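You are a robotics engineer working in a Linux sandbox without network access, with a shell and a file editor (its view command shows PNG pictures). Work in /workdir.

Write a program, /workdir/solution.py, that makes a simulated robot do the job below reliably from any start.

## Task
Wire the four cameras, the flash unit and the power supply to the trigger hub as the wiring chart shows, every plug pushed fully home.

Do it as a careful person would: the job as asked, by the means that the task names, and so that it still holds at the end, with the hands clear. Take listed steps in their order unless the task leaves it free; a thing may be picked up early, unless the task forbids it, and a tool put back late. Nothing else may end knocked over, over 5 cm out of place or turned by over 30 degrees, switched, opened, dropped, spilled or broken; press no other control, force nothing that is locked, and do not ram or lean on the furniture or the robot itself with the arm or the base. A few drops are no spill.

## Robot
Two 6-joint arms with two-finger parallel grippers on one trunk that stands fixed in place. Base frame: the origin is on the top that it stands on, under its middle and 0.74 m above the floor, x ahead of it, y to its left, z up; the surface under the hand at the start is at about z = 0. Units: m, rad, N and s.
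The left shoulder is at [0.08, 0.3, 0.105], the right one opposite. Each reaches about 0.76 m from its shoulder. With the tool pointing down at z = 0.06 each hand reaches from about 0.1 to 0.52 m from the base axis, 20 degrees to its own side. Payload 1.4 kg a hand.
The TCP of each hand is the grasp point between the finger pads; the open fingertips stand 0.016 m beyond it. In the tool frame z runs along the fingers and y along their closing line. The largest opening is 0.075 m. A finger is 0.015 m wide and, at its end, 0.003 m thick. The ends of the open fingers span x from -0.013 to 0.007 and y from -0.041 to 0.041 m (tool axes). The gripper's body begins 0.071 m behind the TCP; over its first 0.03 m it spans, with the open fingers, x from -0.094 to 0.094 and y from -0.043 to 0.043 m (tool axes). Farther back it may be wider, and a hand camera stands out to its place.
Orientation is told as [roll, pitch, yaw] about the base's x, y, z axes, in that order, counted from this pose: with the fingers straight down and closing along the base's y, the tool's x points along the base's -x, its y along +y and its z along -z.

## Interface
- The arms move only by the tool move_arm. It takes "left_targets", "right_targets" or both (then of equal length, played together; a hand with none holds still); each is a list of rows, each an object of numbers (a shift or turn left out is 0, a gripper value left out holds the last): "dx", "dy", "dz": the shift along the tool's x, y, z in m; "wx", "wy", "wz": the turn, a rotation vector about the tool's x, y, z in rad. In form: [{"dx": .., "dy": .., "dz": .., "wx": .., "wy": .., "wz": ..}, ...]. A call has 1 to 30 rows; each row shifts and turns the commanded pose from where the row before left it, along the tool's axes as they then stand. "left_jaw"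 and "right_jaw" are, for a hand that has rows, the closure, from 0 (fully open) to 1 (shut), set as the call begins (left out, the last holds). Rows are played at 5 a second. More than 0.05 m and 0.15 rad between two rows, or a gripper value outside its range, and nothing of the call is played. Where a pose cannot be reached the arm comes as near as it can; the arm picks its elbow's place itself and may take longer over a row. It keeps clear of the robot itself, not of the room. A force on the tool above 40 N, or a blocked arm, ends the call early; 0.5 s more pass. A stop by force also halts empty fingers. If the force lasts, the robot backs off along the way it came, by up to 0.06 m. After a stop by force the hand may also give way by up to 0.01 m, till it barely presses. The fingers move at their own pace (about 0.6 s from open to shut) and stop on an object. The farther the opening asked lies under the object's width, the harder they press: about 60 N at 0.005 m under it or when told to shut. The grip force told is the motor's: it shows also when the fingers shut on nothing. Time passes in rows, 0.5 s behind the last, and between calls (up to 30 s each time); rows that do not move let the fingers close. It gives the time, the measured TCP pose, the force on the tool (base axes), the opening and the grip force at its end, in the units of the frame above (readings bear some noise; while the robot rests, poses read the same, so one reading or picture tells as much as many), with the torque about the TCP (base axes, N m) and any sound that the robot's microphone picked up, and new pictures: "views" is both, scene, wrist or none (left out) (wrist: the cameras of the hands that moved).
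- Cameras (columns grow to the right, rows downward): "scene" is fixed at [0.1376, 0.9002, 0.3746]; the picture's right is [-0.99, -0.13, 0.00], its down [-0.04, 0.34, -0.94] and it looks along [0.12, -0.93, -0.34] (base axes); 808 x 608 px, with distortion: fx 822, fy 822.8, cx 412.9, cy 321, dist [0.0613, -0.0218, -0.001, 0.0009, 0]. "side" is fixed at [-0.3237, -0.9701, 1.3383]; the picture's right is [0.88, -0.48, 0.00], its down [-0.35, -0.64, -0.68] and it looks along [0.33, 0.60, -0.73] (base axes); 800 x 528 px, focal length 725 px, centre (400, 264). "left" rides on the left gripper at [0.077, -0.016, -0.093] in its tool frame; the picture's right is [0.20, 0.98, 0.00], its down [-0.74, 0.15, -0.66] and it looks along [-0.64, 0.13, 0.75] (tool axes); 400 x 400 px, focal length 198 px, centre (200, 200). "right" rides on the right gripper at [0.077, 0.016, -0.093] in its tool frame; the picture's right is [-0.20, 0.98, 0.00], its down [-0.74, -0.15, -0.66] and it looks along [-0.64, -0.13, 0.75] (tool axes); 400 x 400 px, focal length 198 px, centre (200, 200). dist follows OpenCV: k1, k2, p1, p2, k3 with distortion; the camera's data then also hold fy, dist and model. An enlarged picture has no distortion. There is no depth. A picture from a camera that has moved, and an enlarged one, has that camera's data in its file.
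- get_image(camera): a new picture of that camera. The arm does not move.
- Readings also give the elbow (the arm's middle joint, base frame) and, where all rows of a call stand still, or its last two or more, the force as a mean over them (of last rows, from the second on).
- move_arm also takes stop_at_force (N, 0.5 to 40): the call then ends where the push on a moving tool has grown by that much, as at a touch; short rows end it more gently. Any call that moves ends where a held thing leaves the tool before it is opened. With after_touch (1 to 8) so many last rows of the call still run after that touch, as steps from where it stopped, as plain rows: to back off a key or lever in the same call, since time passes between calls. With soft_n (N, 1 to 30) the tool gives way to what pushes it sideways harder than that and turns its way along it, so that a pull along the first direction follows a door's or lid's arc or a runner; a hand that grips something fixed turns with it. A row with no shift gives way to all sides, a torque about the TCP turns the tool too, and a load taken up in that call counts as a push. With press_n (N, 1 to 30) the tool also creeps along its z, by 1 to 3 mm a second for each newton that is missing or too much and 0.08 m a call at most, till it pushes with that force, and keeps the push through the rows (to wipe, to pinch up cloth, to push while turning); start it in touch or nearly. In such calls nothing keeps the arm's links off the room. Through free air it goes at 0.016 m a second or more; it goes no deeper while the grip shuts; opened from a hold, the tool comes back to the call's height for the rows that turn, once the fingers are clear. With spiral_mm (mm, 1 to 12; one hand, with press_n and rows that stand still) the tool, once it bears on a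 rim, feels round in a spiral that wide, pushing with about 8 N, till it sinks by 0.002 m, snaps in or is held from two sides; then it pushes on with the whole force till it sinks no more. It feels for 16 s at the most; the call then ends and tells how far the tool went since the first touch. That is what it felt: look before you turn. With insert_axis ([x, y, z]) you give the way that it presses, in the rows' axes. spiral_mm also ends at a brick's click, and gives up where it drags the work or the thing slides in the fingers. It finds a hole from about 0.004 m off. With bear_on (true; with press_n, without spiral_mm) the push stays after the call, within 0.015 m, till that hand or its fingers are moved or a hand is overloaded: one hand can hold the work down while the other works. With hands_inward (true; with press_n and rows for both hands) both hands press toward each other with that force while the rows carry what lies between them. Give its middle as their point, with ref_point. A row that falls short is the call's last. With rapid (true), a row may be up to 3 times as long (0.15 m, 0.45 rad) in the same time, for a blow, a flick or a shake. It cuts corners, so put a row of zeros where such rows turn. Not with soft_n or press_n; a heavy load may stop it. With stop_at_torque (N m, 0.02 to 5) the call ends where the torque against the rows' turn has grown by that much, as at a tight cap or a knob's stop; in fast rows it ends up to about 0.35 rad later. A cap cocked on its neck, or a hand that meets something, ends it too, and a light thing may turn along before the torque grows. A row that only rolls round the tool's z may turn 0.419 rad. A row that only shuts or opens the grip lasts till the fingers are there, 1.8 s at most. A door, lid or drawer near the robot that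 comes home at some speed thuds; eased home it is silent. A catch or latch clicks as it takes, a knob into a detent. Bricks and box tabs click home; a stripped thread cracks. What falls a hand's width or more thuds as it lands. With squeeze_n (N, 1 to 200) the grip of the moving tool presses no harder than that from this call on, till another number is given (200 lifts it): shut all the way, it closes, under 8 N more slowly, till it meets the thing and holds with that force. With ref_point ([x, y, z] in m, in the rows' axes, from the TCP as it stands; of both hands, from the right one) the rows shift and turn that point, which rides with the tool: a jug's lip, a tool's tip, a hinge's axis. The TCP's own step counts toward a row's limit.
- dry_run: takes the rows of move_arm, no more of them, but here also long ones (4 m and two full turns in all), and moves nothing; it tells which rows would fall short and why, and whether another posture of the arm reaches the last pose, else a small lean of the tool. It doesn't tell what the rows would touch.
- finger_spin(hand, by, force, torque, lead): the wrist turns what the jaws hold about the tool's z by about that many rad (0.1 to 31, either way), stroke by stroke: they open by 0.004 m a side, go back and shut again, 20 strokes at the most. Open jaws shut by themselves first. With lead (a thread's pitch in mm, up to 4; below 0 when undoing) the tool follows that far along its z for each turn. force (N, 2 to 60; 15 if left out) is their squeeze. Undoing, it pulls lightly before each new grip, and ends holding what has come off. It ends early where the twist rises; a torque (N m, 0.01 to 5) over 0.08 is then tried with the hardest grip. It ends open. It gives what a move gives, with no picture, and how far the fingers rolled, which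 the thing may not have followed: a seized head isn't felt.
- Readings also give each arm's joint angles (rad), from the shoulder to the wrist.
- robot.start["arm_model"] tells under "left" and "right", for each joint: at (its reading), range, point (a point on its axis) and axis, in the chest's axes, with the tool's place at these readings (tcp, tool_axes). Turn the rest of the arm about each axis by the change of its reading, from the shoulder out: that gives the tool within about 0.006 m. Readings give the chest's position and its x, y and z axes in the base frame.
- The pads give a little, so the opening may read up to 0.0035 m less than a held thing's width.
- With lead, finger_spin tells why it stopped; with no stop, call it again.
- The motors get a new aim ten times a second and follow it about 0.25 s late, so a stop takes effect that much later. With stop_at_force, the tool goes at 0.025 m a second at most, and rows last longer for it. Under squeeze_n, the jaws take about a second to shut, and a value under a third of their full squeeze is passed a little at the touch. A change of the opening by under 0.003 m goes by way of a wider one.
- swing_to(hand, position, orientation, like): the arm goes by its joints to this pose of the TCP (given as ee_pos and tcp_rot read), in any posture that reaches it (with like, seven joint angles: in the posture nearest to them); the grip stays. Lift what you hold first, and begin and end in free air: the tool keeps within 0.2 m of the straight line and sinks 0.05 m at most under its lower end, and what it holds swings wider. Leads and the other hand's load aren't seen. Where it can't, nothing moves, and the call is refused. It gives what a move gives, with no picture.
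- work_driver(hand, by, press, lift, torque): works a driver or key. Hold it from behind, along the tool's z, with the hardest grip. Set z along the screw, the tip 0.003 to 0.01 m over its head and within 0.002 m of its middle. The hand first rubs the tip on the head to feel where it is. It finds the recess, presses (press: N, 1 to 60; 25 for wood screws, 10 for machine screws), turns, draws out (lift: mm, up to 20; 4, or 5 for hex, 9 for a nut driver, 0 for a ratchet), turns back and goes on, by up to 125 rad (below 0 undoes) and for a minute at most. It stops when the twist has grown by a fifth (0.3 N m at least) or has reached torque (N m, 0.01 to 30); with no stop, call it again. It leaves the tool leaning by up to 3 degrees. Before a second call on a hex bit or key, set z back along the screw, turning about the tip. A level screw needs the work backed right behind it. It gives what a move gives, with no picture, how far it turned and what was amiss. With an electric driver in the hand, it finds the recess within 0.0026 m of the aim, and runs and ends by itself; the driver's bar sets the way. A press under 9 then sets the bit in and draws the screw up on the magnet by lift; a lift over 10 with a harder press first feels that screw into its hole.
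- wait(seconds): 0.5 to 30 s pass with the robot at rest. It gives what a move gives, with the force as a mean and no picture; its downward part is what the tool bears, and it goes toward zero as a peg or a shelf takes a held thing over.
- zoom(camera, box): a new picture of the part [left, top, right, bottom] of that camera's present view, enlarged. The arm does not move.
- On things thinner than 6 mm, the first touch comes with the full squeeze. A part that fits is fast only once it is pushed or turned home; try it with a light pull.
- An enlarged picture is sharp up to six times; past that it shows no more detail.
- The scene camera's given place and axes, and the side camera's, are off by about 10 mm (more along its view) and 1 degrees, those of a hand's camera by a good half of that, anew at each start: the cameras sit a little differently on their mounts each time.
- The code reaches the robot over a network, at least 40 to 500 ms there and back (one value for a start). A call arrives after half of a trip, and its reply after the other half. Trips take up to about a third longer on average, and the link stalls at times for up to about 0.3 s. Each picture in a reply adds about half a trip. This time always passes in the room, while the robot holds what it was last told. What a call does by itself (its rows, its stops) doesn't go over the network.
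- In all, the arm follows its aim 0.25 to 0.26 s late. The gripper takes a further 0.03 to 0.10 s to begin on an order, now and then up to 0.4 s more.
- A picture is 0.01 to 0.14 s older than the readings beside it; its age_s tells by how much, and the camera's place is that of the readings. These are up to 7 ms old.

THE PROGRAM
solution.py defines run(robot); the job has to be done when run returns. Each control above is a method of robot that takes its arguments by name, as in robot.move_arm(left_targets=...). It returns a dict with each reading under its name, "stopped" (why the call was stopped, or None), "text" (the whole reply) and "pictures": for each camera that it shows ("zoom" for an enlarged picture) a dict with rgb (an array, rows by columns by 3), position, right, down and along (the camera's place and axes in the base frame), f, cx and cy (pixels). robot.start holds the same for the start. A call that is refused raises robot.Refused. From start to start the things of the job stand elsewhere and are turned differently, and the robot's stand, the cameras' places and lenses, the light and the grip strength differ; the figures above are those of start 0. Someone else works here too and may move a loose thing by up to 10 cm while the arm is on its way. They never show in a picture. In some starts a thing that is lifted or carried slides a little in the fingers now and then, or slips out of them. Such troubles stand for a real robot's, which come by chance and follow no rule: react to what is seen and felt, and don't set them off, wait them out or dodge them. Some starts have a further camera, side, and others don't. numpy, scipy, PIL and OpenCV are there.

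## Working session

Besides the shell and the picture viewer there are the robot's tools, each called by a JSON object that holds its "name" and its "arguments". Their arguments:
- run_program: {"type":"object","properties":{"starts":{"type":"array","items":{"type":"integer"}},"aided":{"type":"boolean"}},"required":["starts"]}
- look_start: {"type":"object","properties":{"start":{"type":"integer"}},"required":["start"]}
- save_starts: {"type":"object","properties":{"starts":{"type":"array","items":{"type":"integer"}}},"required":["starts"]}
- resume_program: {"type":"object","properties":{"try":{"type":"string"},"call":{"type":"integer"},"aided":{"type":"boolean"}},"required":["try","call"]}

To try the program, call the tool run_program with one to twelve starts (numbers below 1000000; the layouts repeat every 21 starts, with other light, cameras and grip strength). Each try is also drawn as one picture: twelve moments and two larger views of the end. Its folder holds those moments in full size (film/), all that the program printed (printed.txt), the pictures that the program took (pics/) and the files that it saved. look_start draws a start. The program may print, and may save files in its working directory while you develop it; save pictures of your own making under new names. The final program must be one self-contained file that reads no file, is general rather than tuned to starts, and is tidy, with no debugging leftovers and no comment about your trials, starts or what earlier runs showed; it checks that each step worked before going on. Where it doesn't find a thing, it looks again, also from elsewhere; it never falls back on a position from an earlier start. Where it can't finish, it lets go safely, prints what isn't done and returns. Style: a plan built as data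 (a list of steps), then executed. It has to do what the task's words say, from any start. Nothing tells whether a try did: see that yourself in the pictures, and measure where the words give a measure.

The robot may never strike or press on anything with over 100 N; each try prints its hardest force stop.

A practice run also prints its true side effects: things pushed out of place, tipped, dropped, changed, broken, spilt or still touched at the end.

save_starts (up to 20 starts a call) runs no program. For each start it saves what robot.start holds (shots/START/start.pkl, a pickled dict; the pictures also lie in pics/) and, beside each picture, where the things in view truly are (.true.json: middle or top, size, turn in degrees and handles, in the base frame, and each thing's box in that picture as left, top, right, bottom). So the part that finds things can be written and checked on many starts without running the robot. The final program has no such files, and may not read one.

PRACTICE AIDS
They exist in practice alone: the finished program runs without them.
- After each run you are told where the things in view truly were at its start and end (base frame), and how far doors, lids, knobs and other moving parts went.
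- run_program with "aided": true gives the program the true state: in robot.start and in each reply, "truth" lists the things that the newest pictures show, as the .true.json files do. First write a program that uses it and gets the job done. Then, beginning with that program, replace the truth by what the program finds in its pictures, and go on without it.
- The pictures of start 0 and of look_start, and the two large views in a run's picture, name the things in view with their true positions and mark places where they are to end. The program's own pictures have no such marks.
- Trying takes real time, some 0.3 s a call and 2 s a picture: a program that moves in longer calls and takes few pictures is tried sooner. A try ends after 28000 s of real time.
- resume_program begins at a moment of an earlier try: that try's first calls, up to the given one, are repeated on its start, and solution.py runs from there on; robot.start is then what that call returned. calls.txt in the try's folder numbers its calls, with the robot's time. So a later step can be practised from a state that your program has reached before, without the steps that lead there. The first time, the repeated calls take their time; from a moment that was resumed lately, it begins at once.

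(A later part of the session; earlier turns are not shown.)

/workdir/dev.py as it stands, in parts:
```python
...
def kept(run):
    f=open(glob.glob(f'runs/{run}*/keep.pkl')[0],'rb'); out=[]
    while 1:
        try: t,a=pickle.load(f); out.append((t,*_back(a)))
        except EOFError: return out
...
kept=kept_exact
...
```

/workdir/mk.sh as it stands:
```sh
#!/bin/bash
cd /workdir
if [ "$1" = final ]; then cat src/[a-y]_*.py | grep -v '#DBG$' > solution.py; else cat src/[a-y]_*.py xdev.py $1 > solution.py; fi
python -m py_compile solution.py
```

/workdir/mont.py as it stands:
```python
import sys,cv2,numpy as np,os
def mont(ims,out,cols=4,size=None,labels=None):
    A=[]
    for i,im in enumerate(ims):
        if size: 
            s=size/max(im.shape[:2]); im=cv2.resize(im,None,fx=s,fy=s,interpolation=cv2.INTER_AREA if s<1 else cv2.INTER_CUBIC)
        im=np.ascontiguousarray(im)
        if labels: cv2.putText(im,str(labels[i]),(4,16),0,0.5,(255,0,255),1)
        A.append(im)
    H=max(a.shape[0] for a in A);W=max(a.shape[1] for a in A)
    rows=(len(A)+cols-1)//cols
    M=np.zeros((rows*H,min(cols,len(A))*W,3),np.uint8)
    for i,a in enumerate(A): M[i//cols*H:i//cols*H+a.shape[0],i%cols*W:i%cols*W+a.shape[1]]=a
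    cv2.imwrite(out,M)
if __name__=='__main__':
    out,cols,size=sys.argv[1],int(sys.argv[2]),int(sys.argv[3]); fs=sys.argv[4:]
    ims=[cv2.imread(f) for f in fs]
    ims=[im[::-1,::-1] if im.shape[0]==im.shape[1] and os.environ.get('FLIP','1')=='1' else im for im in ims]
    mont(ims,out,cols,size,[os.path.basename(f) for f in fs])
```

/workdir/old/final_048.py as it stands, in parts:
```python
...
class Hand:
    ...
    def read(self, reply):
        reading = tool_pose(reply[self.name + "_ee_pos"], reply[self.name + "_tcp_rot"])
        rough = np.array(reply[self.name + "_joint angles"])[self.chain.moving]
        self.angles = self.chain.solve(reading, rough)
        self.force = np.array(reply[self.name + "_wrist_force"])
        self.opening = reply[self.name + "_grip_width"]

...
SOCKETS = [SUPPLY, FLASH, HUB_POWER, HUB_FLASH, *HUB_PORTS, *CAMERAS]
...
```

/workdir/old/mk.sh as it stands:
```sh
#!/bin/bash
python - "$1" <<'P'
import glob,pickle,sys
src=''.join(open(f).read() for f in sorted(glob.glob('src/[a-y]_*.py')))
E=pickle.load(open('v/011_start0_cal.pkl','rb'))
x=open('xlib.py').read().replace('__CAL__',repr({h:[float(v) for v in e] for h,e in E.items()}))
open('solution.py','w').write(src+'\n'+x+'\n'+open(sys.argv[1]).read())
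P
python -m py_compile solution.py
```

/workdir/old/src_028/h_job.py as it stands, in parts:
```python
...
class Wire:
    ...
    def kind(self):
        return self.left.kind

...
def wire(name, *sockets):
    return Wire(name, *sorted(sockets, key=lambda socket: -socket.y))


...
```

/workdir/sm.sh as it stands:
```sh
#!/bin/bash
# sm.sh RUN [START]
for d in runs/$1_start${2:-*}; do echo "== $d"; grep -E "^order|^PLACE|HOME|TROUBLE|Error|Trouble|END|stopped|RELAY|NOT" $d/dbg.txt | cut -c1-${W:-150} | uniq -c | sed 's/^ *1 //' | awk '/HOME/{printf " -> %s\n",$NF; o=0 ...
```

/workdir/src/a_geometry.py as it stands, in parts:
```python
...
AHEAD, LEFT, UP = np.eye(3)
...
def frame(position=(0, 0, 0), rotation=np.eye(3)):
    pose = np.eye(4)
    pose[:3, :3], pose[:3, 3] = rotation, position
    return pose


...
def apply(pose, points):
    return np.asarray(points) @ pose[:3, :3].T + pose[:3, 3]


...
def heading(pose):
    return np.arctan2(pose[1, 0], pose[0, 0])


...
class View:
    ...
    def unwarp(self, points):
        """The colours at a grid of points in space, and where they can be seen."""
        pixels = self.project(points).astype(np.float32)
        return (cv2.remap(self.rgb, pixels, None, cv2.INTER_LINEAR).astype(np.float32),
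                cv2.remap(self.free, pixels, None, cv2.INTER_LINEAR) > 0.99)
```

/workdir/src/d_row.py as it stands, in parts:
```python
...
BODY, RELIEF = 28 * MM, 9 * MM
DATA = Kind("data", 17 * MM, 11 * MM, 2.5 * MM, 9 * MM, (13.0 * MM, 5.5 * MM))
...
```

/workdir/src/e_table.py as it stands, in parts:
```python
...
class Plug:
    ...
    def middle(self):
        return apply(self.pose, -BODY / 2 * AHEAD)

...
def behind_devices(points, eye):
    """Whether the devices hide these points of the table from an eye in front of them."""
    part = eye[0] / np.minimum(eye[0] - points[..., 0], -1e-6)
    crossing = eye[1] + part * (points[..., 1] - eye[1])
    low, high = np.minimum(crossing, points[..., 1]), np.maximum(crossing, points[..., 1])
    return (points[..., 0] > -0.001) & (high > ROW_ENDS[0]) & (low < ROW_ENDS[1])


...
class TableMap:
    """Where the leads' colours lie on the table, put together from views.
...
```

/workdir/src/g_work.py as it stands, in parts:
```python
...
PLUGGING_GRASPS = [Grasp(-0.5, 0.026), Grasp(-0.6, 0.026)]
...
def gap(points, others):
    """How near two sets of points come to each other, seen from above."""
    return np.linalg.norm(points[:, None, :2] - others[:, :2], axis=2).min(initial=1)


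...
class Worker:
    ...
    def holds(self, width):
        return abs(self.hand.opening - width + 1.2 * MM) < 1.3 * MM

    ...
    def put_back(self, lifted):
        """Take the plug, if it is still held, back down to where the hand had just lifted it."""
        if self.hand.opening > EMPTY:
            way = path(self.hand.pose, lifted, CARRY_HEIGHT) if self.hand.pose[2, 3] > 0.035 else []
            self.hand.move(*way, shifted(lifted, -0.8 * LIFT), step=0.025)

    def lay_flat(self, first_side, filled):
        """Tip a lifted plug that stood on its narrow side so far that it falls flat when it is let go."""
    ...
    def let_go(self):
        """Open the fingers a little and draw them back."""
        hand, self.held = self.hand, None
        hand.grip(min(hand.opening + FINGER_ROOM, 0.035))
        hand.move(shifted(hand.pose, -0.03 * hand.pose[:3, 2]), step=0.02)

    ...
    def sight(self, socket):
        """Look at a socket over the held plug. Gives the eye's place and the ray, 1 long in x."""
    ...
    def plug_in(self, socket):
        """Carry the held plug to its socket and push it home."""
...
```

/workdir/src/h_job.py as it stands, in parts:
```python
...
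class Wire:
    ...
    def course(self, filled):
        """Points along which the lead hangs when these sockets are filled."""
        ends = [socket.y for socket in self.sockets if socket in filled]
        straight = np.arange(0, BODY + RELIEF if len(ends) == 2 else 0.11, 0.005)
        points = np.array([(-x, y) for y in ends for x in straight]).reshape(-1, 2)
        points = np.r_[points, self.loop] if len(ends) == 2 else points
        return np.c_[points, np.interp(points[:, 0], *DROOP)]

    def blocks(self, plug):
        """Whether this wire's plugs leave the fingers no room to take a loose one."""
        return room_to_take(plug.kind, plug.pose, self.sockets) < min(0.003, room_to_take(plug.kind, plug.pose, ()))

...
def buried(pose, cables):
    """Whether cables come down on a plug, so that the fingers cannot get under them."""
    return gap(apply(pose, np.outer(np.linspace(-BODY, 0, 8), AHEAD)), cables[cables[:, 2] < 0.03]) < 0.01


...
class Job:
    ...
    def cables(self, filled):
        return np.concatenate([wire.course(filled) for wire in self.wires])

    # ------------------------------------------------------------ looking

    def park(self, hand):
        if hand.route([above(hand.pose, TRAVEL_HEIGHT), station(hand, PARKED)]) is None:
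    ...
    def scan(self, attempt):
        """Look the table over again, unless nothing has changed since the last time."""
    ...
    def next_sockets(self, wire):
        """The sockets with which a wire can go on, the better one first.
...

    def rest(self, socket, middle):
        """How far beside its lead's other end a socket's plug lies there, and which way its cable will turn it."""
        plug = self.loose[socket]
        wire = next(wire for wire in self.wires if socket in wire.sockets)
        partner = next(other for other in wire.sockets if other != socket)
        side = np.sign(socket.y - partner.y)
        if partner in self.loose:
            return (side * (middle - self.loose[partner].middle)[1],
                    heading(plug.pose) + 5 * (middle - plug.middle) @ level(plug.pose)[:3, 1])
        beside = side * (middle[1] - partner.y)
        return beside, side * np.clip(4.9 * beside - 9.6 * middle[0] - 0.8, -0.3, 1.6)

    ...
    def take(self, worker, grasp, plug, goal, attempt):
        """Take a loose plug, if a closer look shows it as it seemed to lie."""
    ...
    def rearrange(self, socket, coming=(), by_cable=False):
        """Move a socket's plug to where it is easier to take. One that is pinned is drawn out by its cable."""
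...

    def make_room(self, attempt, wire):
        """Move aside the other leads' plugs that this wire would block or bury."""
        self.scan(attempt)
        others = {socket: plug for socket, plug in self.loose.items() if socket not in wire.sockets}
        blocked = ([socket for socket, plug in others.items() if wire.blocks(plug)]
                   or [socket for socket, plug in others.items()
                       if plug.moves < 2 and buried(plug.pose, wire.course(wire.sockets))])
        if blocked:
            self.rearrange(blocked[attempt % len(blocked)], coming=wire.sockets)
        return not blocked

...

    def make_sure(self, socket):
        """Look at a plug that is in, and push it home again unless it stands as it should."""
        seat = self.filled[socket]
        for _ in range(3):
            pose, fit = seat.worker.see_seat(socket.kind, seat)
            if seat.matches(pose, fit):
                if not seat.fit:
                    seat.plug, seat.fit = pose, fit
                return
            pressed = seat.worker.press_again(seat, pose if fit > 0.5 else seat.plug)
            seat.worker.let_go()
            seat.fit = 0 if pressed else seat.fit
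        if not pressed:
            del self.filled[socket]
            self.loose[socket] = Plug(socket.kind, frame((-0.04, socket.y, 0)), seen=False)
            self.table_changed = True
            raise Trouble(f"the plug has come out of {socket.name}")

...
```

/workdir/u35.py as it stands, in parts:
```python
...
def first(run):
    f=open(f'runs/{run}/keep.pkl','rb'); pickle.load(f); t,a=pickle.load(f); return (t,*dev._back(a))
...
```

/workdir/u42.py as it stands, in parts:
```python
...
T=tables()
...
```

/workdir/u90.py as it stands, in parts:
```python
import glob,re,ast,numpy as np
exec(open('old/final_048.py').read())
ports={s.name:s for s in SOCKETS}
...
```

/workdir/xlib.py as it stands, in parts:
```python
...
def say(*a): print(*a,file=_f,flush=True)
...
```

View /workdir/v/s5172.png

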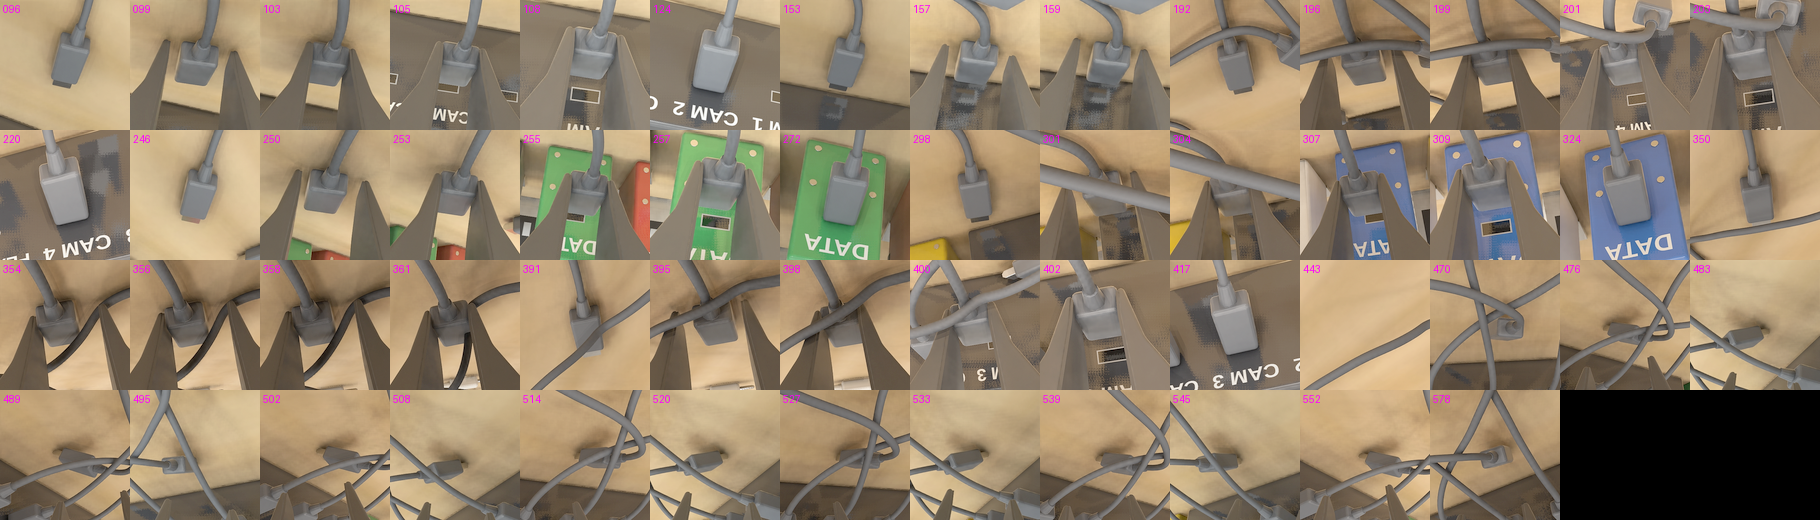

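View /workdir/v/s5214.png

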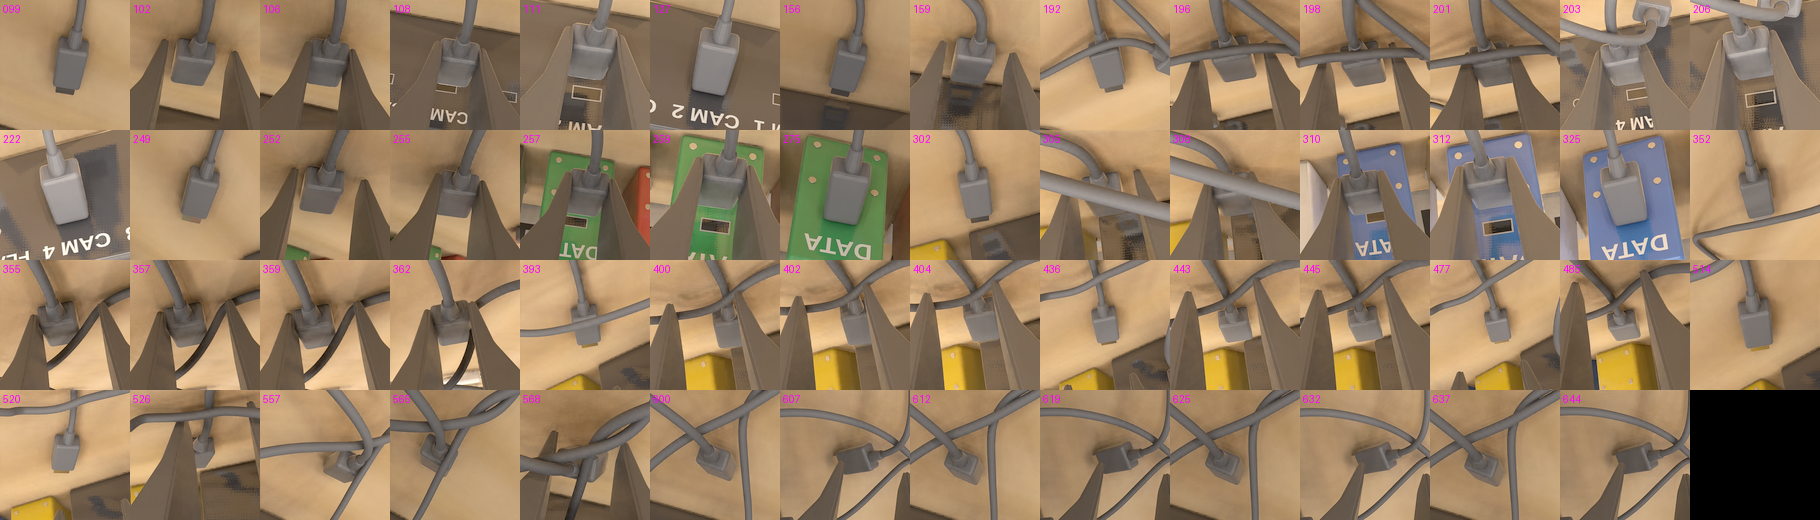

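View /workdir/v/s5256.png

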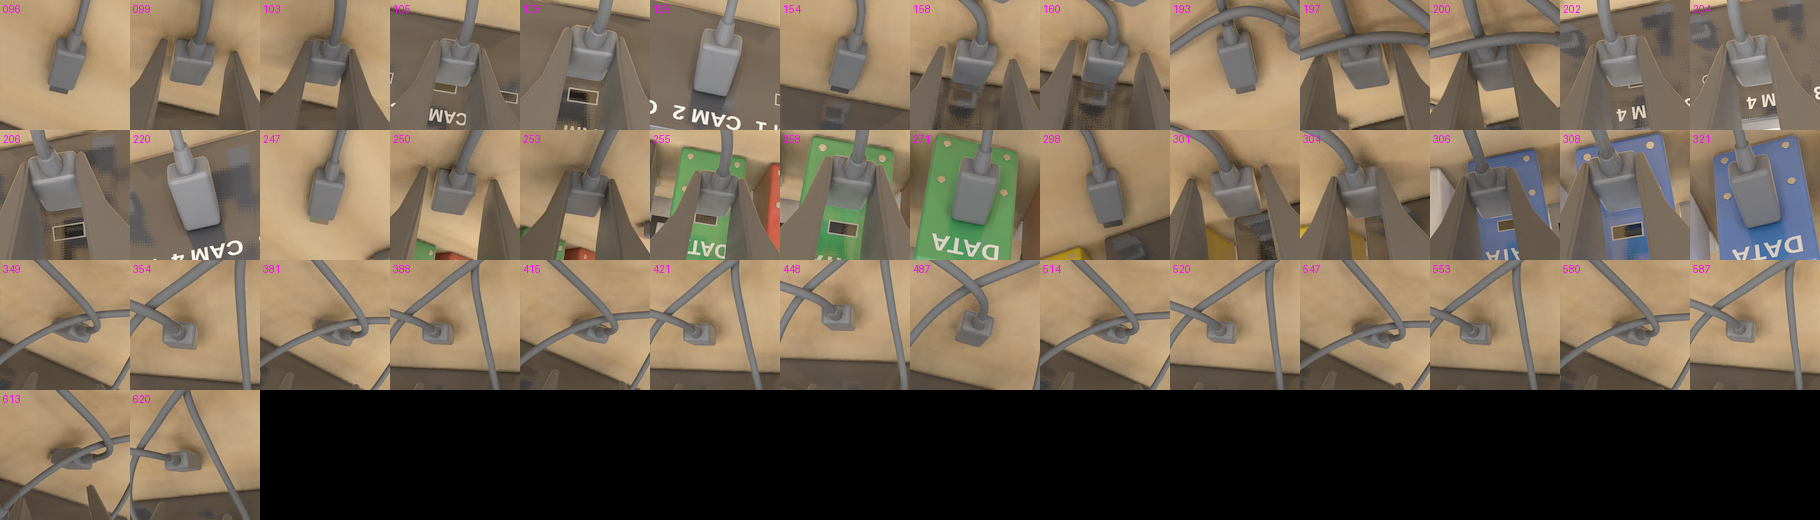

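```bash
cd /workdir && cat dev.py u8.py | head -80; cat > u91.py <<'EOF'
from dev import *
from u8 import draw
out=[]
for run in sys.argv[2:]:
    K=kept(run); T=[i for i,e in enumerate(K) if e[0]=='table']
    for i in (T+[T[-1]]*9)[:int(sys.argv[1])]:
        e=K[i]; M=TableMap(e[1],(-0.27,-0.27),(0.02,0.2),0.001)
        W=[];C=[]
        for v in e[1]:
            c,s=v.unwarp(M.points); s&=~behind_devices(M.points,v.eye); sight=v.eye-M.points
            W.append((s*sight[...,2]**2/np.sum(sight**2,-1)**1.5)**10); C.append(c)
        W=np.array(W)[...,None]; im=(np.sum(W*np.array(C),0)/(W.sum(0)+1e-9)).astype(np.uint8)[::-1,::-1]
        im=np.ascontiguousarray(im); cv2.putText(im,run[-4:]+' '+str(i),(4,14),0,.5,(0,255,255)); out.append(im)
mont(out,'v/a.png',4)
EOF
python u91.py 8 050_start5256 050_start5172
```

```text
import pickle,glob,json,time,sys,copy,os
for _f in sorted(glob.glob('/workdir/src/[a-y]_*.py')): exec(compile(open(_f).read(),_f,'exec'))
np.set_printoptions(precision=2,suppress=True,linewidth=200)
from mont import mont
def load_survey(run):
    log=pickle.load(open(f'runs/{run}/log.pkl','rb')); st=log[0][1]
    ch={h:Chain(st,h) for h in('left','right')}; out={}
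    for e in log[1:]:
        h=e[0].lstrip('f') if e[0][0]=='f' else e[0]; o=e[3]; c=ch[h]
        q=c.solve(tool_pose(o[h+'_ee_pos'],o[h+'_tcp_rot']),np.array(o[h+'_joint angles'])[c.moving])
        qc=c.solve(frame(e[1],e[2]),q); q=q-np.array([2.5,0.3,0,0.6,1.7,1.6])*MM*np.clip((qc-q)/0.004,-1,1)
        out.setdefault(e[0],[]).append([View(p,c,q) for p in [o['pictures'][h]]+e[4]])
    return st,ch,out
def truth_plugs(s):
    T={}
    for f in glob.glob(f'shots/{s%21}/pics/*.true.json'):
        for t in json.load(open(f))['things']:
            if 'plug' in t['name']: T[tuple(t['centre'])]=t
    return list(T.values())
RUNS=['011_start0','011_start3','010_start5','011_start6','011_start9','011_start11']
def old_views(run):
    st,ch,S=load_survey(run); views=[];tips={};close=[]
    for h in ch:
        full=[v[0] for v in S[h]]; z=[v[1] for v in S[h][:6]]
        f=copy.copy(z[0]); f.rgb=np.zeros_like(f.rgb); f.rgb[40:]=S['f'+h][0][1].rgb[:-40]
        full[0].free=(~ndimage.binary_dilation(gripper_silhouette(full),iterations=3)).astype(np.float32)
        for vs in S[h]:
            for v in vs: mask_gripper(v,full[0])
        views+=full+z; close+=z; tips[ch[h]]=fingertip_rays(z+[f])
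    return st,ch,S,views,tips,close
def overlay(v,kind,pose,k=1.25,txt=''):
    im=cv2.resize((v.rgb[...,::-1]*(0.75+0.25*v.free[...,None])).astype(np.uint8),None,fx=k,fy=k,interpolation=cv2.INTER_CUBIC)
    if pose is not None:
        P,N=plug_outline(v,kind,pose)
        for p in v.project(apply(pose,P)): cv2.circle(im,tuple(((p+.5)*k*16-8).astype(int)),10,(0,255,0),-1,cv2.LINE_AA,4)
        cv2.circle(im,tuple(((v.project(apply(pose,kind.tip*AHEAD))+.5)*k).astype(int)),2,(255,0,255),-1)
    im=np.ascontiguousarray(im[::-1,::-1]); cv2.putText(im,txt,(4,14),0,.45,(0,255,255)); return im
def say(*a): print(*a)
def keep(*a): pass
def show(P): return f'{P[:3,3]*1000} {np.degrees(turn_vector(P))}'
def _back(o):
    K={k.name:k for k in KINDS}
    if isinstance(o,list): return [_back(x) for x in o]
    if not isinstance(o,dict): return o
    if o['T']=='View':
        v=View.__new__(View); v.__dict__.update(o); v.free=np.unpackbits(o['free']).reshape(400,400).astype(np.float32); v.chain=Chain.__new__(Chain); v.chain.__dict__.update(o['chain']); return v
    if o['T']=='Kind': return K[o['name']]
    if o['T']=='Socket': return next(s for s in SOCKETS if s.name==o['name'])
    if o['T']=='Plug': return Plug(K[o['kind']],o['pose'],o['score'])
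def kept(run):
    f=open(glob.glob(f'runs/{run}*/keep.pkl')[0],'rb'); out=[]
    while 1:
        try: t,a=pickle.load(f); out.append((t,*_back(a)))
        except EOFError: return out
SURV=[0,1,2,4,7,8,12,13,16,18]
def survey_of(s,run='026'):
    _,views,tips=kept(f'{run}_start{s}/')[0] if 0 else kept_exact(f'{run}_start{s}')[0]
    n=len(views)//2; T={}
    for k in(0,1):
        c=views[k*n].chain; T[c]=tips[k]
        for v in views[k*n:(k+1)*n]: v.chain=c
    return views,T,[v for v in views if v.focal>300]
def kept_exact(run):
    f=open(f'runs/{run}/keep.pkl','rb'); out=[]
    while 1:
        try: t,a=pickle.load(f); out.append((t,*_back(a)))
        except EOFError: return out
kept=kept_exact
def cal_of(s):
    fn=f'v/cal{s}.pkl'; views,T,close=survey_of(s)
    C=Calibration.__new__(Calibration); C.views,C.tips=views,T
    if not os.path.exists(fn): pickle.dump(matched_rays(views),open(fn,'wb'))
    C.pairs,C.rays=pickle.load(open(fn,'rb')); return C,close
def report(s,C):
    views=C.views; n=len(views)//2; out=f'{s:2d} '
    W=views[0].chain.world; R=inverse(W); out+=f'row {R[:3,3]*1000} {np.degrees(turn_vector(R))}'
    pts,rg,miss=C.crossings(); ok=(np.abs(miss)<0.002)&(rg.min(1)>0.05)&(rg.max(1)<0.4)
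    for k in(0,1):
        own=ok&((C.pairs//n)==k).all(1); P=pts[own]
        t=P[(abs(P[:,2])<0.012)&(P[:,0]<-0.01)]; f=P[(abs(P[:,0])<0.012)&(P[:,2]>0.015)&(P[:,2]<0.075)&(abs(P[:,1])<0.33)]
```

View /workdir/v/a.png

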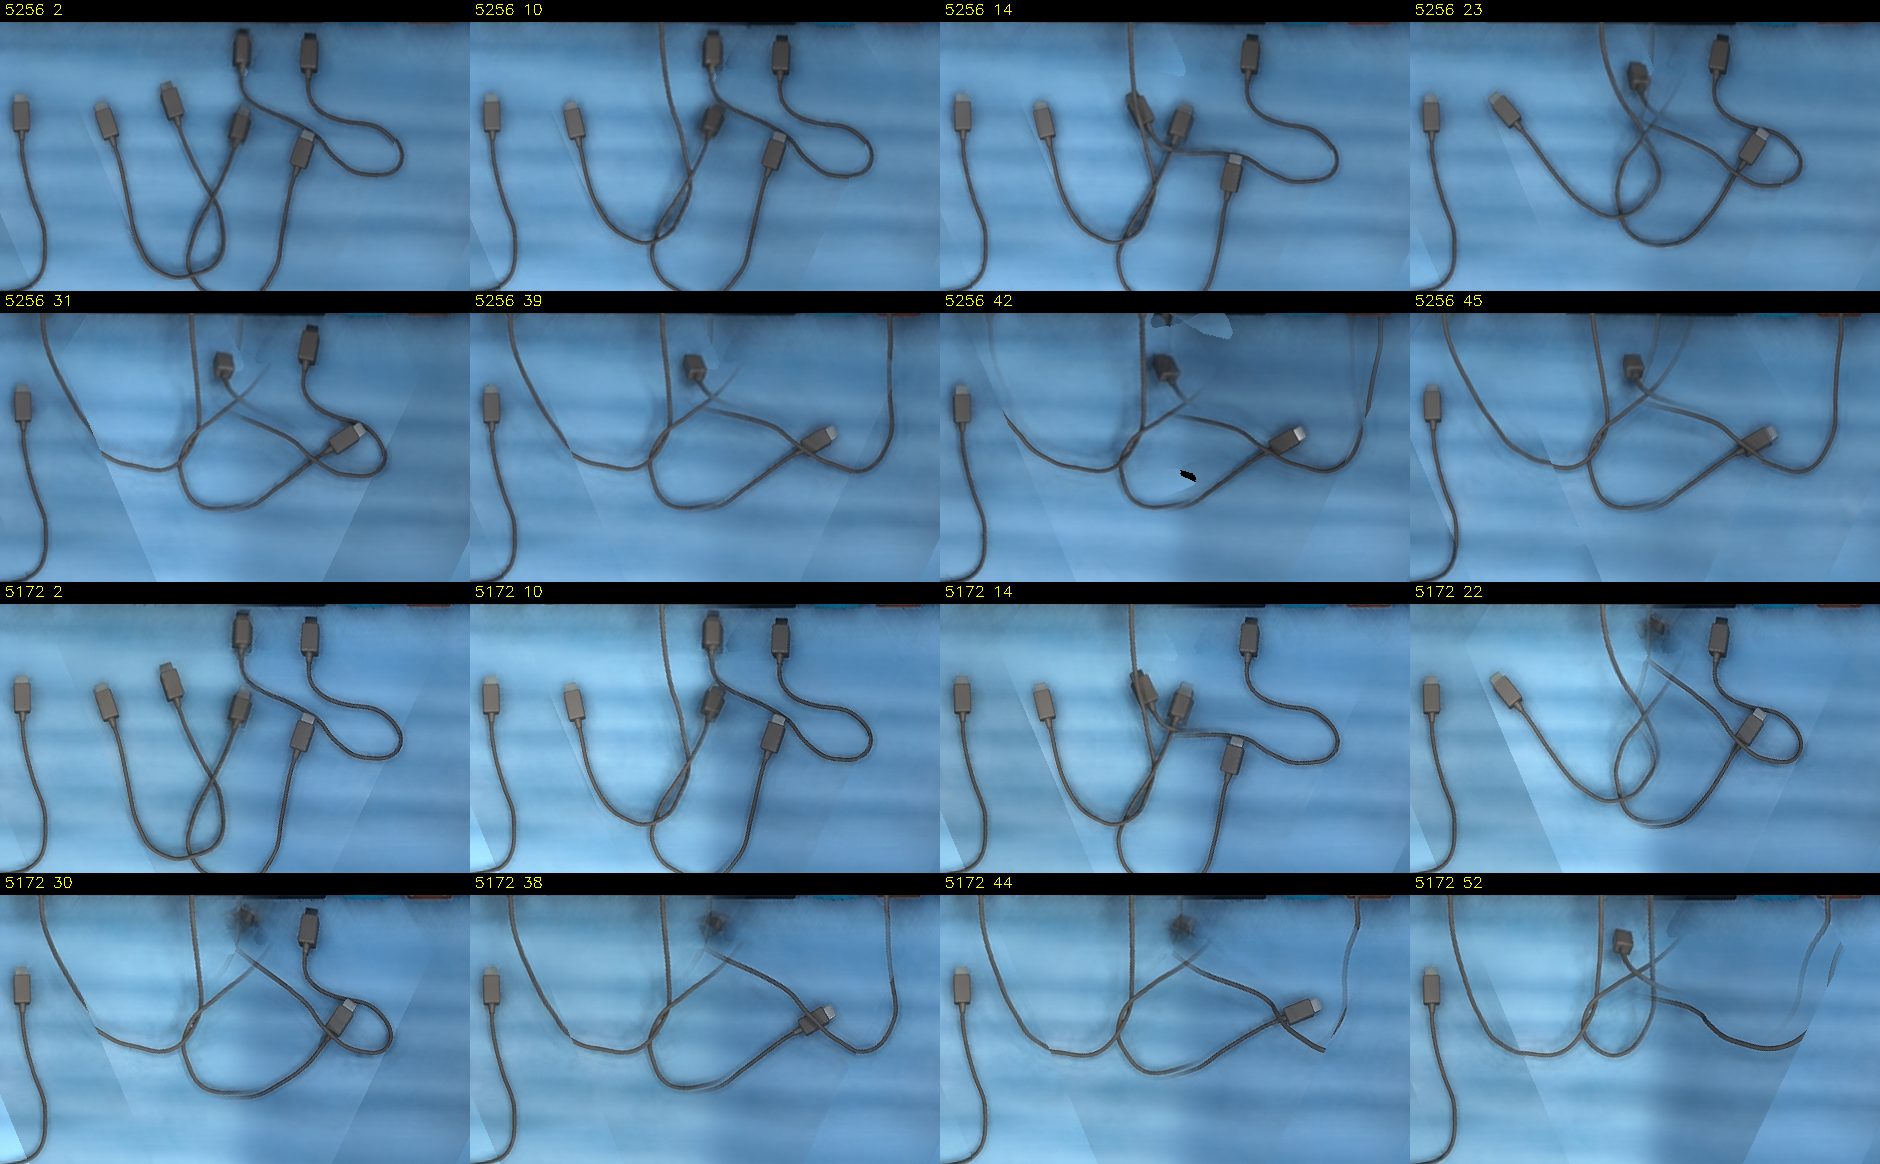

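```bash
cd /workdir && cat > u92.py <<'EOF'
import glob,re,ast,numpy as np
exec(open('old/final_048.py').read())
ports={s.name:s for s in SOCKETS}; byy={round(s.y*1000):s for s in SOCKETS}
seen=set()
for d in sorted(glob.glob('runs/0[345]*_start*/dbg.txt'),reverse=True):
    s=int(d.split('start')[1].split('/')[0]); L=open(d).read().split('\n')
    if sum(k[0]==s%21 for k in seen)>=2 or not any(l.startswith('END') for l in L): continue
    seen.add((s%21,d)); leads=None; first=None; ev=[]
    for i,l in enumerate(L):
        if l.startswith('leads'):
            leads=ast.literal_eval(l[6:]); first=first or leads
        m=re.match(r'RELAY (\w+) \[(.*?)\] (\S+) -> \[(.*?)\] \S+ \w+ (\S+) (\S+) \S+ (.*)$',l)
        if m:
            y=round(ports[m[7]].y*1000); k=[p[0] for p in first].index(y); partner=first[k^1][0]
            nxt=next((re.search(r'-> (.*?) (left|right) -0',x)[1] for x in L[i:] if x.startswith('PLACE')),None)
            own=nxt and round(ports[nxt].y*1000) in (y,partner)
            a=np.array(m[2].split(),float)[:2]; b=np.array(m[4].split(),float)[:2]
            near=[(p[0],int(p[1]-a[0]),int(p[2]-a[1])) for p in leads if p[0] not in(y,partner) and -150<p[1]-a[0]<10 and abs(p[2]-a[1])<75]
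            pp=[(p[1],p[2]) for p in leads if p[0]==partner]
            if not own: print(f'{s%21:2d}',d[5:-8],m[1],'for',nxt,'| plug of',y,a.round(),m[3],'->',b.round(),m[6],'partner',partner,pp,'near',near)
EOF
python u92.py | sort -s -k1,1n
```

```text
 1 039_start127 power for camera 2 from the left | plug of 100 [-55. 172.] -5 -> [-82. 172.] 0.026 partner 300 [(-51, 241)] near [(228, -60, 37), (60, -64, -30)]
 1 039_start127 data for camera 2 from the left | plug of 60 [-119.  142.] -5 -> [-95.  92.] 0.026 partner 228 [(-115, 210)] near []
 1 039_start127 power for CAM 1 | plug of 300 [-51. 241.] -5 -> [-58. 279.] 0.026 partner 100 [(-79, 170)] near [(228, -62, -32)]
 1 036_start106 power for camera 2 from the left | plug of 100 [-56. 172.] -5 -> [-82. 172.] 0.026 partner 300 [(-51, 241)] near [(228, -56, 37), (60, -68, -32)]
 1 036_start106 power for CAM 1 | plug of 300 [-51. 241.] -5 -> [-58. 279.] 0.026 partner 100 [(-80, 169)] near [(228, -62, -31)]
 2 037_start65 data for None | plug of 228 [-32. -75.] 30 -> [-170.   12.] 0.076 partner 60 [] near []
 2 037_start65 data for None | plug of 228 [-190.  -18.] 55 -> [-182.   45.] 0.026 partner 60 [] near []
 2 037_start65 data for None | plug of 228 [-158.   16.] 55 -> [-182.   41.] 0.05 partner 60 [] near []
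 2 037_start65 data for None | plug of 228 [-170.   14.] 60 -> [-182.   51.] 0.026 partner 60 [] near []
 2 037_start65 data for None | plug of 228 [-162.   20.] 60 -> [-58. 120.] 0.026 partner 60 [] near []
 2 037_start65 data for None | plug of 228 [-52.  66.] 20 -> [-58. 116.] 0.05 partner 60 [] near []
 2 037_start65 data for None | plug of 228 [-50.  50.] -20 -> [-58. 125.] 0.05 partner 60 [] near []
 2 037_start65 data for None | plug of 228 [-40.  56.] -30 -> [-70. 119.] 0.063 partner 60 [] near []
 2 037_start65 data for None | plug of 228 [-44.  42.] -35 -> [-70. 142.] 0.076 partner 60 [] near []
 2 037_start65 data for None | plug of 228 [-42.  35.] -40 -> [-70. 135.] 0.076 partner 60 [] near []
 2 037_start65 data for None | plug of 228 [-52.  20.] -50 -> [-108.  120.] 0.063 partner 60 [] near []
 2 037_start65 data for None | plug of 228 [-59.   5.] -65 -> [-95.   5.] 0.076 partner 60 [] near []
 2 037_start65 data for None | plug of 228 [-61.  -4.] -65 -> [-95.   9.] 0.076 partner 60 [] near []
 2 037_start65 data for None | plug of 228 [-65. -11.] -65 -> [-95.  14.] 0.063 partner 60 [] near []
 2 037_start65 data for None | plug of 228 [-68. -12.] -55 -> [-95.  12.] 0.063 partner 60 [] near []
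 3 036_start108 data for camera 2 from the left | plug of 60 [-54. 145.] 35 -> [-58. 120.] 0.026 partner 228 [(-93, 200)] near [(165, -16, -71)]
 4 050_start5170 data for CAM 4 | plug of -20 [-130. -149.] 10 -> [-132. -124.] 0.026 partner -228 [(-123, -216)] near []
 4 050_start5170 data for CAM 2 | plug of 228 [-38. 201.] -10 -> [-58. 226.] 0.026 partner 60 [(-51, 135)] near [(300, -62, 52), (100, -102, -5)]
 4 050_start5170 data for CAM 2 | plug of 60 [-49. 134.] -10 -> [-82. 121.] 0.026 partner 228 [(-51, 222)] near [(100, -91, 62), (165, -75, -44)]
 4 050_start5170 data for CAM 1 | plug of 165 [-121.   91.] 45 -> [-195.   79.] 0.026 partner 20 [] near []
 4 050_start5149 data for CAM 4 | plug of -20 [-129. -149.] 10 -> [-132. -124.] 0.026 partner -228 [(-121, -216)] near []
 4 050_start5149 data for CAM 2 | plug of 228 [-40. 201.] -10 -> [-58. 226.] 0.026 partner 60 [(-50, 134)] near [(300, -60, 50), (100, -98, -5)]
 4 050_start5149 data for CAM 2 | plug of 60 [-50. 134.] -10 -> [-58. 109.] 0.026 partner 228 [(-54, 221)] near [(165, -74, -44), (100, -89, 61)]
 4 050_start5149 data for CAM 1 | plug of 165 [-121.   90.] 45 -> [-120.  128.] 0.026 partner 20 [] near []
 4 050_start5149 power for CAM 1 | plug of 100 [-141.  196.] -30 -> [-195.  196.] 0.026 partner 300 [(-101, 252)] near []
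 4 050_start5149 power for camera 2 from the left | plug of 100 [-129.  168.] -40 -> [-95. 180.] 0.026 partner 300 [(-100, 254)] near [(165, -7, -50)]
 5 041_start1013 power for CAM 1 | plug of 100 [-125.  209.] 0 -> [-95. 184.] 0.026 partner 300 [(-124, 279)] near []
 5 039_start131 power for CAM 1 | plug of 100 [-125.  209.] 0 -> [-95. 184.] 0.026 partner 300 [(-125, 279)] near []
 6 050_start5256 data for CAM 4 | plug of -20 [-31. -42.] 0 -> [-95.  -5.] 0.026 partner -228 [(-35, -111)] near [(-60, -67, -1), (-165, -101, -62)]
 6 050_start5256 data for None | plug of -20 [-56. -25.] 30 -> [-108.  -12.] 0.063 partner -228 [] near []
 6 050_start5256 data for None | plug of -20 [-62. -11.] -14 -> [-95. -11.] 0.05 partner -228 [] near []
 6 050_start5256 data for None | plug of -20 [-56. -24.] 25 -> [-108.  -11.] 0.063 partner -228 [] near []
 6 050_start5256 data for None | plug of -20 [-60. -13.] -16 -> [-95. -26.] 0.05 partner -228 [] near []
 6 050_start5256 data for None | plug of -20 [-45. -20.] -15 -> [-120.   -8.] 0.05 partner -228 [] near []
 6 050_start5256 data for None | plug of -20 [-58. -19.] -175 -> [-158.   -6.] 0.003 partner -228 [] near []
 6 050_start5256 data for None | plug of -20 [-56. -24.] 25 -> [-108.  -11.] 0.063 partner -228 [] near []
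 6 050_start5256 data for None | plug of -20 [-58. -14.] -10 -> [-95. -26.] 0.05 partner -228 [] near []
 6 050_start5256 data for None | plug of -20 [-58. -26.] 30 -> [-108.  -14.] 0.063 partner -228 [] near []
 6 050_start5256 data for None | plug of -20 [-60. -10.] -13 -> [-95. -10.] 0.05 partner -228 [] near []
 6 050_start5256 data for None | plug of -20 [-56. -24.] 25 -> [-108.  -11.] 0.063 partner -228 [] near []
 6 050_start5256 data for None | plug of -20 [-58. -14.] -10 -> [-108.  -14.] 0.05 partner -228 [] near []
 6 050_start5256 data for None | plug of -20 [-55. -21.] 50 -> [-108.   -9.] 0.076 partner -228 [] near []
 6 050_start5256 data for None | plug of -20 [-56. -15.] -29 -> [-108.  -15.] 0.063 partner -228 [] near []
 6 050_start5235 data for CAM 4 | plug of -20 [-30. -44.] 0 -> [-82.  -6.] 0.026 partner -228 [(-36, -111)] near [(-60, -68, -1), (-165, -103, -61)]
 6 050_start5235 data for CAM 3 | plug of -165 [-145. -101.] -20 -> [-120. -139.] 0.026 partner -60 [] near []
 6 050_start5235 data for CAM 3 | plug of -165 [-142.  -99.] -21 -> [-108. -124.] 0.05 partner -60 [] near []
 7 041_start1015 data for CAM 1 | plug of 165 [-122.   85.] 15 -> [-95.  98.] 0.026 partner 20 [(-114, 20)] near []
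 7 039_start154 data for CAM 1 | plug of 165 [-124.   85.] 15 -> [-108.  110.] 0.026 partner 20 [(-116, 20)] near []
 8 041_start1016 data for camera 2 from the left | plug of 60 [-52. 140.] 5 -> [-82. 115.] 0.026 partner 228 [(-58, 207)] near []
 8 038_start71 data for camera 2 from the left | plug of 60 [-52. 139.] 5 -> [-82. 114.] 0.026 partner 228 [(-58, 206)] near []
 9 041_start1017 data for CAM 4 | plug of -228 [-58. -42.] -15 -> [-95. -42.] 0.026 partner -20 [(-40, 24)] near []
 9 041_start1017 data for POWER | plug of 165 [-64.  90.] -35 -> [-70. 140.] 0.026 partner 20 [(-108, 36)] near [(60, -82, 42)]
 9 041_start1017 data for POWER | plug of 60 [-146.  132.] -10 -> [-158.  108.] 0.026 partner 228 [(-130, 199)] near []
 9 041_start1017 data for POWER | plug of 228 [-131.  199.] -15 -> [-82. 224.] 0.026 partner 60 [(-161, 106)] near []
 9 039_start135 data for CAM 4 | plug of -228 [-56. -42.] -15 -> [-82. -30.] 0.026 partner -20 [(-40, 25)] near []
 9 039_start135 data for POWER | plug of 165 [-64.  89.] -35 -> [-70. 139.] 0.026 partner 20 [(-106, 35)] near [(60, -82, 42)]
 9 039_start135 data for POWER | plug of 60 [-145.  131.] -10 -> [-158.  106.] 0.026 partner 228 [(-129, 197)] near []
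 9 039_start135 data for POWER | plug of 228 [-130.  199.] -10 -> [-82. 224.] 0.026 partner 60 [(-155, 104)] near []
11 050_start5156 data for CAM 4 | plug of -20 [ -40. -174.] -10 -> [ -95. -174.] 0.026 partner -228 [(-50, -241)] near []
11 050_start5156 data for CAM 2 | plug of 60 [-88. 161.] -5 -> [-58. 111.] 0.026 partner 228 [(-78, 229)] near [(165, -26, -69)]
11 041_start1019 data for CAM 4 | plug of -20 [ -38. -175.] -10 -> [ -95. -175.] 0.026 partner -228 [(-46, -243)] near []
11 041_start1019 data for CAM 2 | plug of 60 [-88. 161.] -5 -> [-82. 136.] 0.026 partner 228 [(-76, 229)] near [(165, -26, -70)]
13 050_start5158 data for camera 3 from the left | plug of -20 [-131. -159.] 35 -> [-132. -109.] 0.026 partner -228 [(-98, -215)] near []
13 050_start5158 power for CAM 2 | plug of 100 [-32. 192.] 25 -> [-95. 205.] 0.026 partner 300 [(-63, 254)] near [(165, -18, -63), (228, -115, 2), (60, -138, -62)]
13 050_start5158 data for CAM 2 | plug of 60 [-172.  131.] -25 -> [-208.   81.] 0.026 partner 228 [(-160, 189)] near []
13 050_start5158 data for CAM 2 | plug of 60 [-171.  134.] -23 -> [-208.   84.] 0.026 partner 228 [(-160, 189)] near []
13 050_start5158 data for CAM 2 | plug of 60 [-169.  134.] -23 -> [-220.   84.] 0.022 partner 228 [(-160, 189)] near []
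13 050_start5158 data for the supply's OUT | plug of 228 [-160.  189.] -30 -> [-195.  101.] 0.022 partner 60 [(-168, 34)] near []
13 041_start1021 data for camera 3 from the left | plug of -20 [-131. -159.] 35 -> [-132. -109.] 0.026 partner -228 [(-99, -215)] near []
13 041_start1021 power for CAM 2 | plug of 100 [-32. 192.] 25 -> [-95. 205.] 0.026 partner 300 [(-64, 254)] near [(165, -18, -63), (228, -116, 2), (60, -138, -62)]
13 041_start1021 data for CAM 2 | plug of 60 [-172.  132.] -20 -> [-220.   32.] 0.026 partner 228 [(-161, 187)] near []
13 041_start1021 data for the supply's OUT | plug of 228 [-162.  189.] -30 -> [-195.  101.] 0.022 partner 60 [(-219, 35)] near []
14 039_start98 data for camera 3 from the left | plug of -20 [-119. -168.] 30 -> [ -82. -168.] 0.026 partner -228 [(-86, -226)] near []
14 039_start98 power for camera 1 from the left | plug of 100 [-114.  202.] -5 -> [-82. 178.] 0.026 partner 300 [(-109, 271)] near []
15 039_start99 data for camera 3 from the left | plug of -20 [-116. -166.] -25 -> [-120. -129.] 0.026 partner -228 [(-141, -228)] near []
15 039_start99 data for camera 2 from the left | plug of 60 [-145.  151.] 0 -> [-195.  151.] 0.026 partner 228 [(-148, 219)] near []
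16 039_start100 data for CAM 4 | plug of -228 [-99. -79.] -5 -> [ -82. -104.] 0.026 partner -20 [(-93, -11)] near []
16 039_start100 data for camera 2 from the left | plug of 60 [-55. 161.] -15 -> [-95. 161.] 0.026 partner 228 [(-41, 227)] near [(165, 9, -67)]
16 034_start79 data for camera 2 from the left | plug of 60 [-54. 160.] -15 -> [-95. 160.] 0.026 partner 228 [(-39, 226)] near [(165, 8, -68)]
17 039_start101 data for camera 2 from the left | plug of 60 [-96. 150.] -20 -> [-108.  125.] 0.026 partner 228 [(-73, 212)] near []
19 039_start124 data for camera 3 from the left | plug of -20 [-148. -154.] -15 -> [-108. -104.] 0.026 partner -228 [(-164, -219)] near []
```

```bash
cd /workdir && cp -r src old/src_050 && python - <<'EOF'
def sub(f,a,b):
    s=open(f).read(); assert s.count(a)==1,(f,a,s.count(a)); open(f,'w').write(s.replace(a,b))
f='src/h_job.py'
sub(f,'''        return np.concatenate([wire.course(filled) for wire in self.wires])
''','''        return np.concatenate([wire.course(filled) for wire in self.wires])

    def wire_at(self, socket):
        return next(wire for wire in self.wires if socket in wire.sockets)
''')
sub(f,'''        wire = next(wire for wire in self.wires if socket in wire.sockets)
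        partner = next(other for other in wire.sockets if other != socket)
''','''        partner = next(other for other in self.wire_at(socket).sockets if other != socket)
''')
sub(f,'''    def rest(self, socket, middle):
''','''    def hemmed_in(self, socket):
        """Whether drawing a socket's plug back would lay its cable across a plug of another lead."""
        behind = apply(self.loose[socket].pose, np.outer(np.linspace(-0.085, -BODY, 12), AHEAD))
        return any(gap(plug.middle[None], behind) < 0.02
                   for other, plug in self.loose.items() if other not in self.wire_at(socket).sockets)

    def rest(self, socket, middle):
''')
s=open(f).read()
a=s.index('    def make_room(self, attempt, wire):'); b=s.index('    def make_sure(self, socket):')
s=s[:a]+'''    def fill(self, socket, worker, grasp, attempt):
        """Take a socket's plug and push it home. Tells whether it is in, rather than just laid flat."""
        plug = self.loose[socket]
        say('PLACE', plug.kind.name, plug.middle * 1000, round(np.degrees(heading(plug.pose))), '->', socket.name, worker.hand.name, grasp.pitch, round(gap(plug.middle[None], self.cables(self.filled)) * 1000))  #DBG
        self.take(worker, grasp, plug, frame(socket.place), attempt)
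        for end in set(self.wire_at(socket).sockets) & set(self.loose):
            self.loose[end].seen = False
        if plug.kind is DATA and worker.holds(DATA.height) and worker.lay_flat((-1) ** attempt, self.filled):
            say('TROUBLE laid flat')  #DBG
            return False
        lifted = worker.hand.pose
        try:
            seat = worker.plug_in(socket)
        except Trouble:
            worker.put_back(lifted)
            raise
        self.filled[socket] = seat
        del self.loose[socket]
        worker.let_go()
        self.make_sure(socket)
        return True

    def make_room(self, attempt, wire):
        """Move aside the other leads' plugs that this wire would block or bury; one that is hemmed in is plugged in."""
        self.scan(attempt)
        others = {socket: plug for socket, plug in self.loose.items() if socket not in wire.sockets}
        blocked = ([socket for socket, plug in others.items() if wire.blocks(plug)]
                   or [socket for socket, plug in others.items()
                       if plug.moves < 2 and buried(plug.pose, wire.course(wire.sockets))])
        if not blocked:
            return True
        socket = blocked[attempt % len(blocked)]
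        way = (attempt < 3 and self.hemmed_in(socket) and socket in self.next_sockets(self.wire_at(socket))
               and self.way(others[socket], frame(socket.place), PLUGGING_GRASPS))
        if way:
            say('HEMMED')  #DBG
            self.fill(socket, *way, attempt)
        else:
            self.rearrange(socket, coming=wire.sockets)
        return False

    def connect(self, attempt, wire, count):
        """Plug in an end of a wire, after which so many of its two are in."""
        if sum(socket in self.filled for socket in wire.sockets) >= count:
            return True
        self.scan(attempt)
        sockets = self.next_sockets(wire)
        socket = sockets[attempt // 4 % len(sockets)]
        way = self.way(self.loose[socket], frame(socket.place), PLUGGING_GRASPS)
        if attempt % 4 == 3 or way is None or (self.loose[socket].pinned and attempt < 10):
            self.rearrange(socket, by_cable=attempt % 8 == 3)
            return False
        return self.fill(socket, *way, attempt)

'''+s[b:]
open(f,'w').write(s)
EOF
sed -i 's/RELAY|NOT/RELAY|NOT|HEMMED/' sm.sh; ./mk.sh; python -c "print([5277+21*i for i in range(8)])"
```

```text
[5277, 5298, 5319, 5340, 5361, 5382, 5403, 5424]
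```

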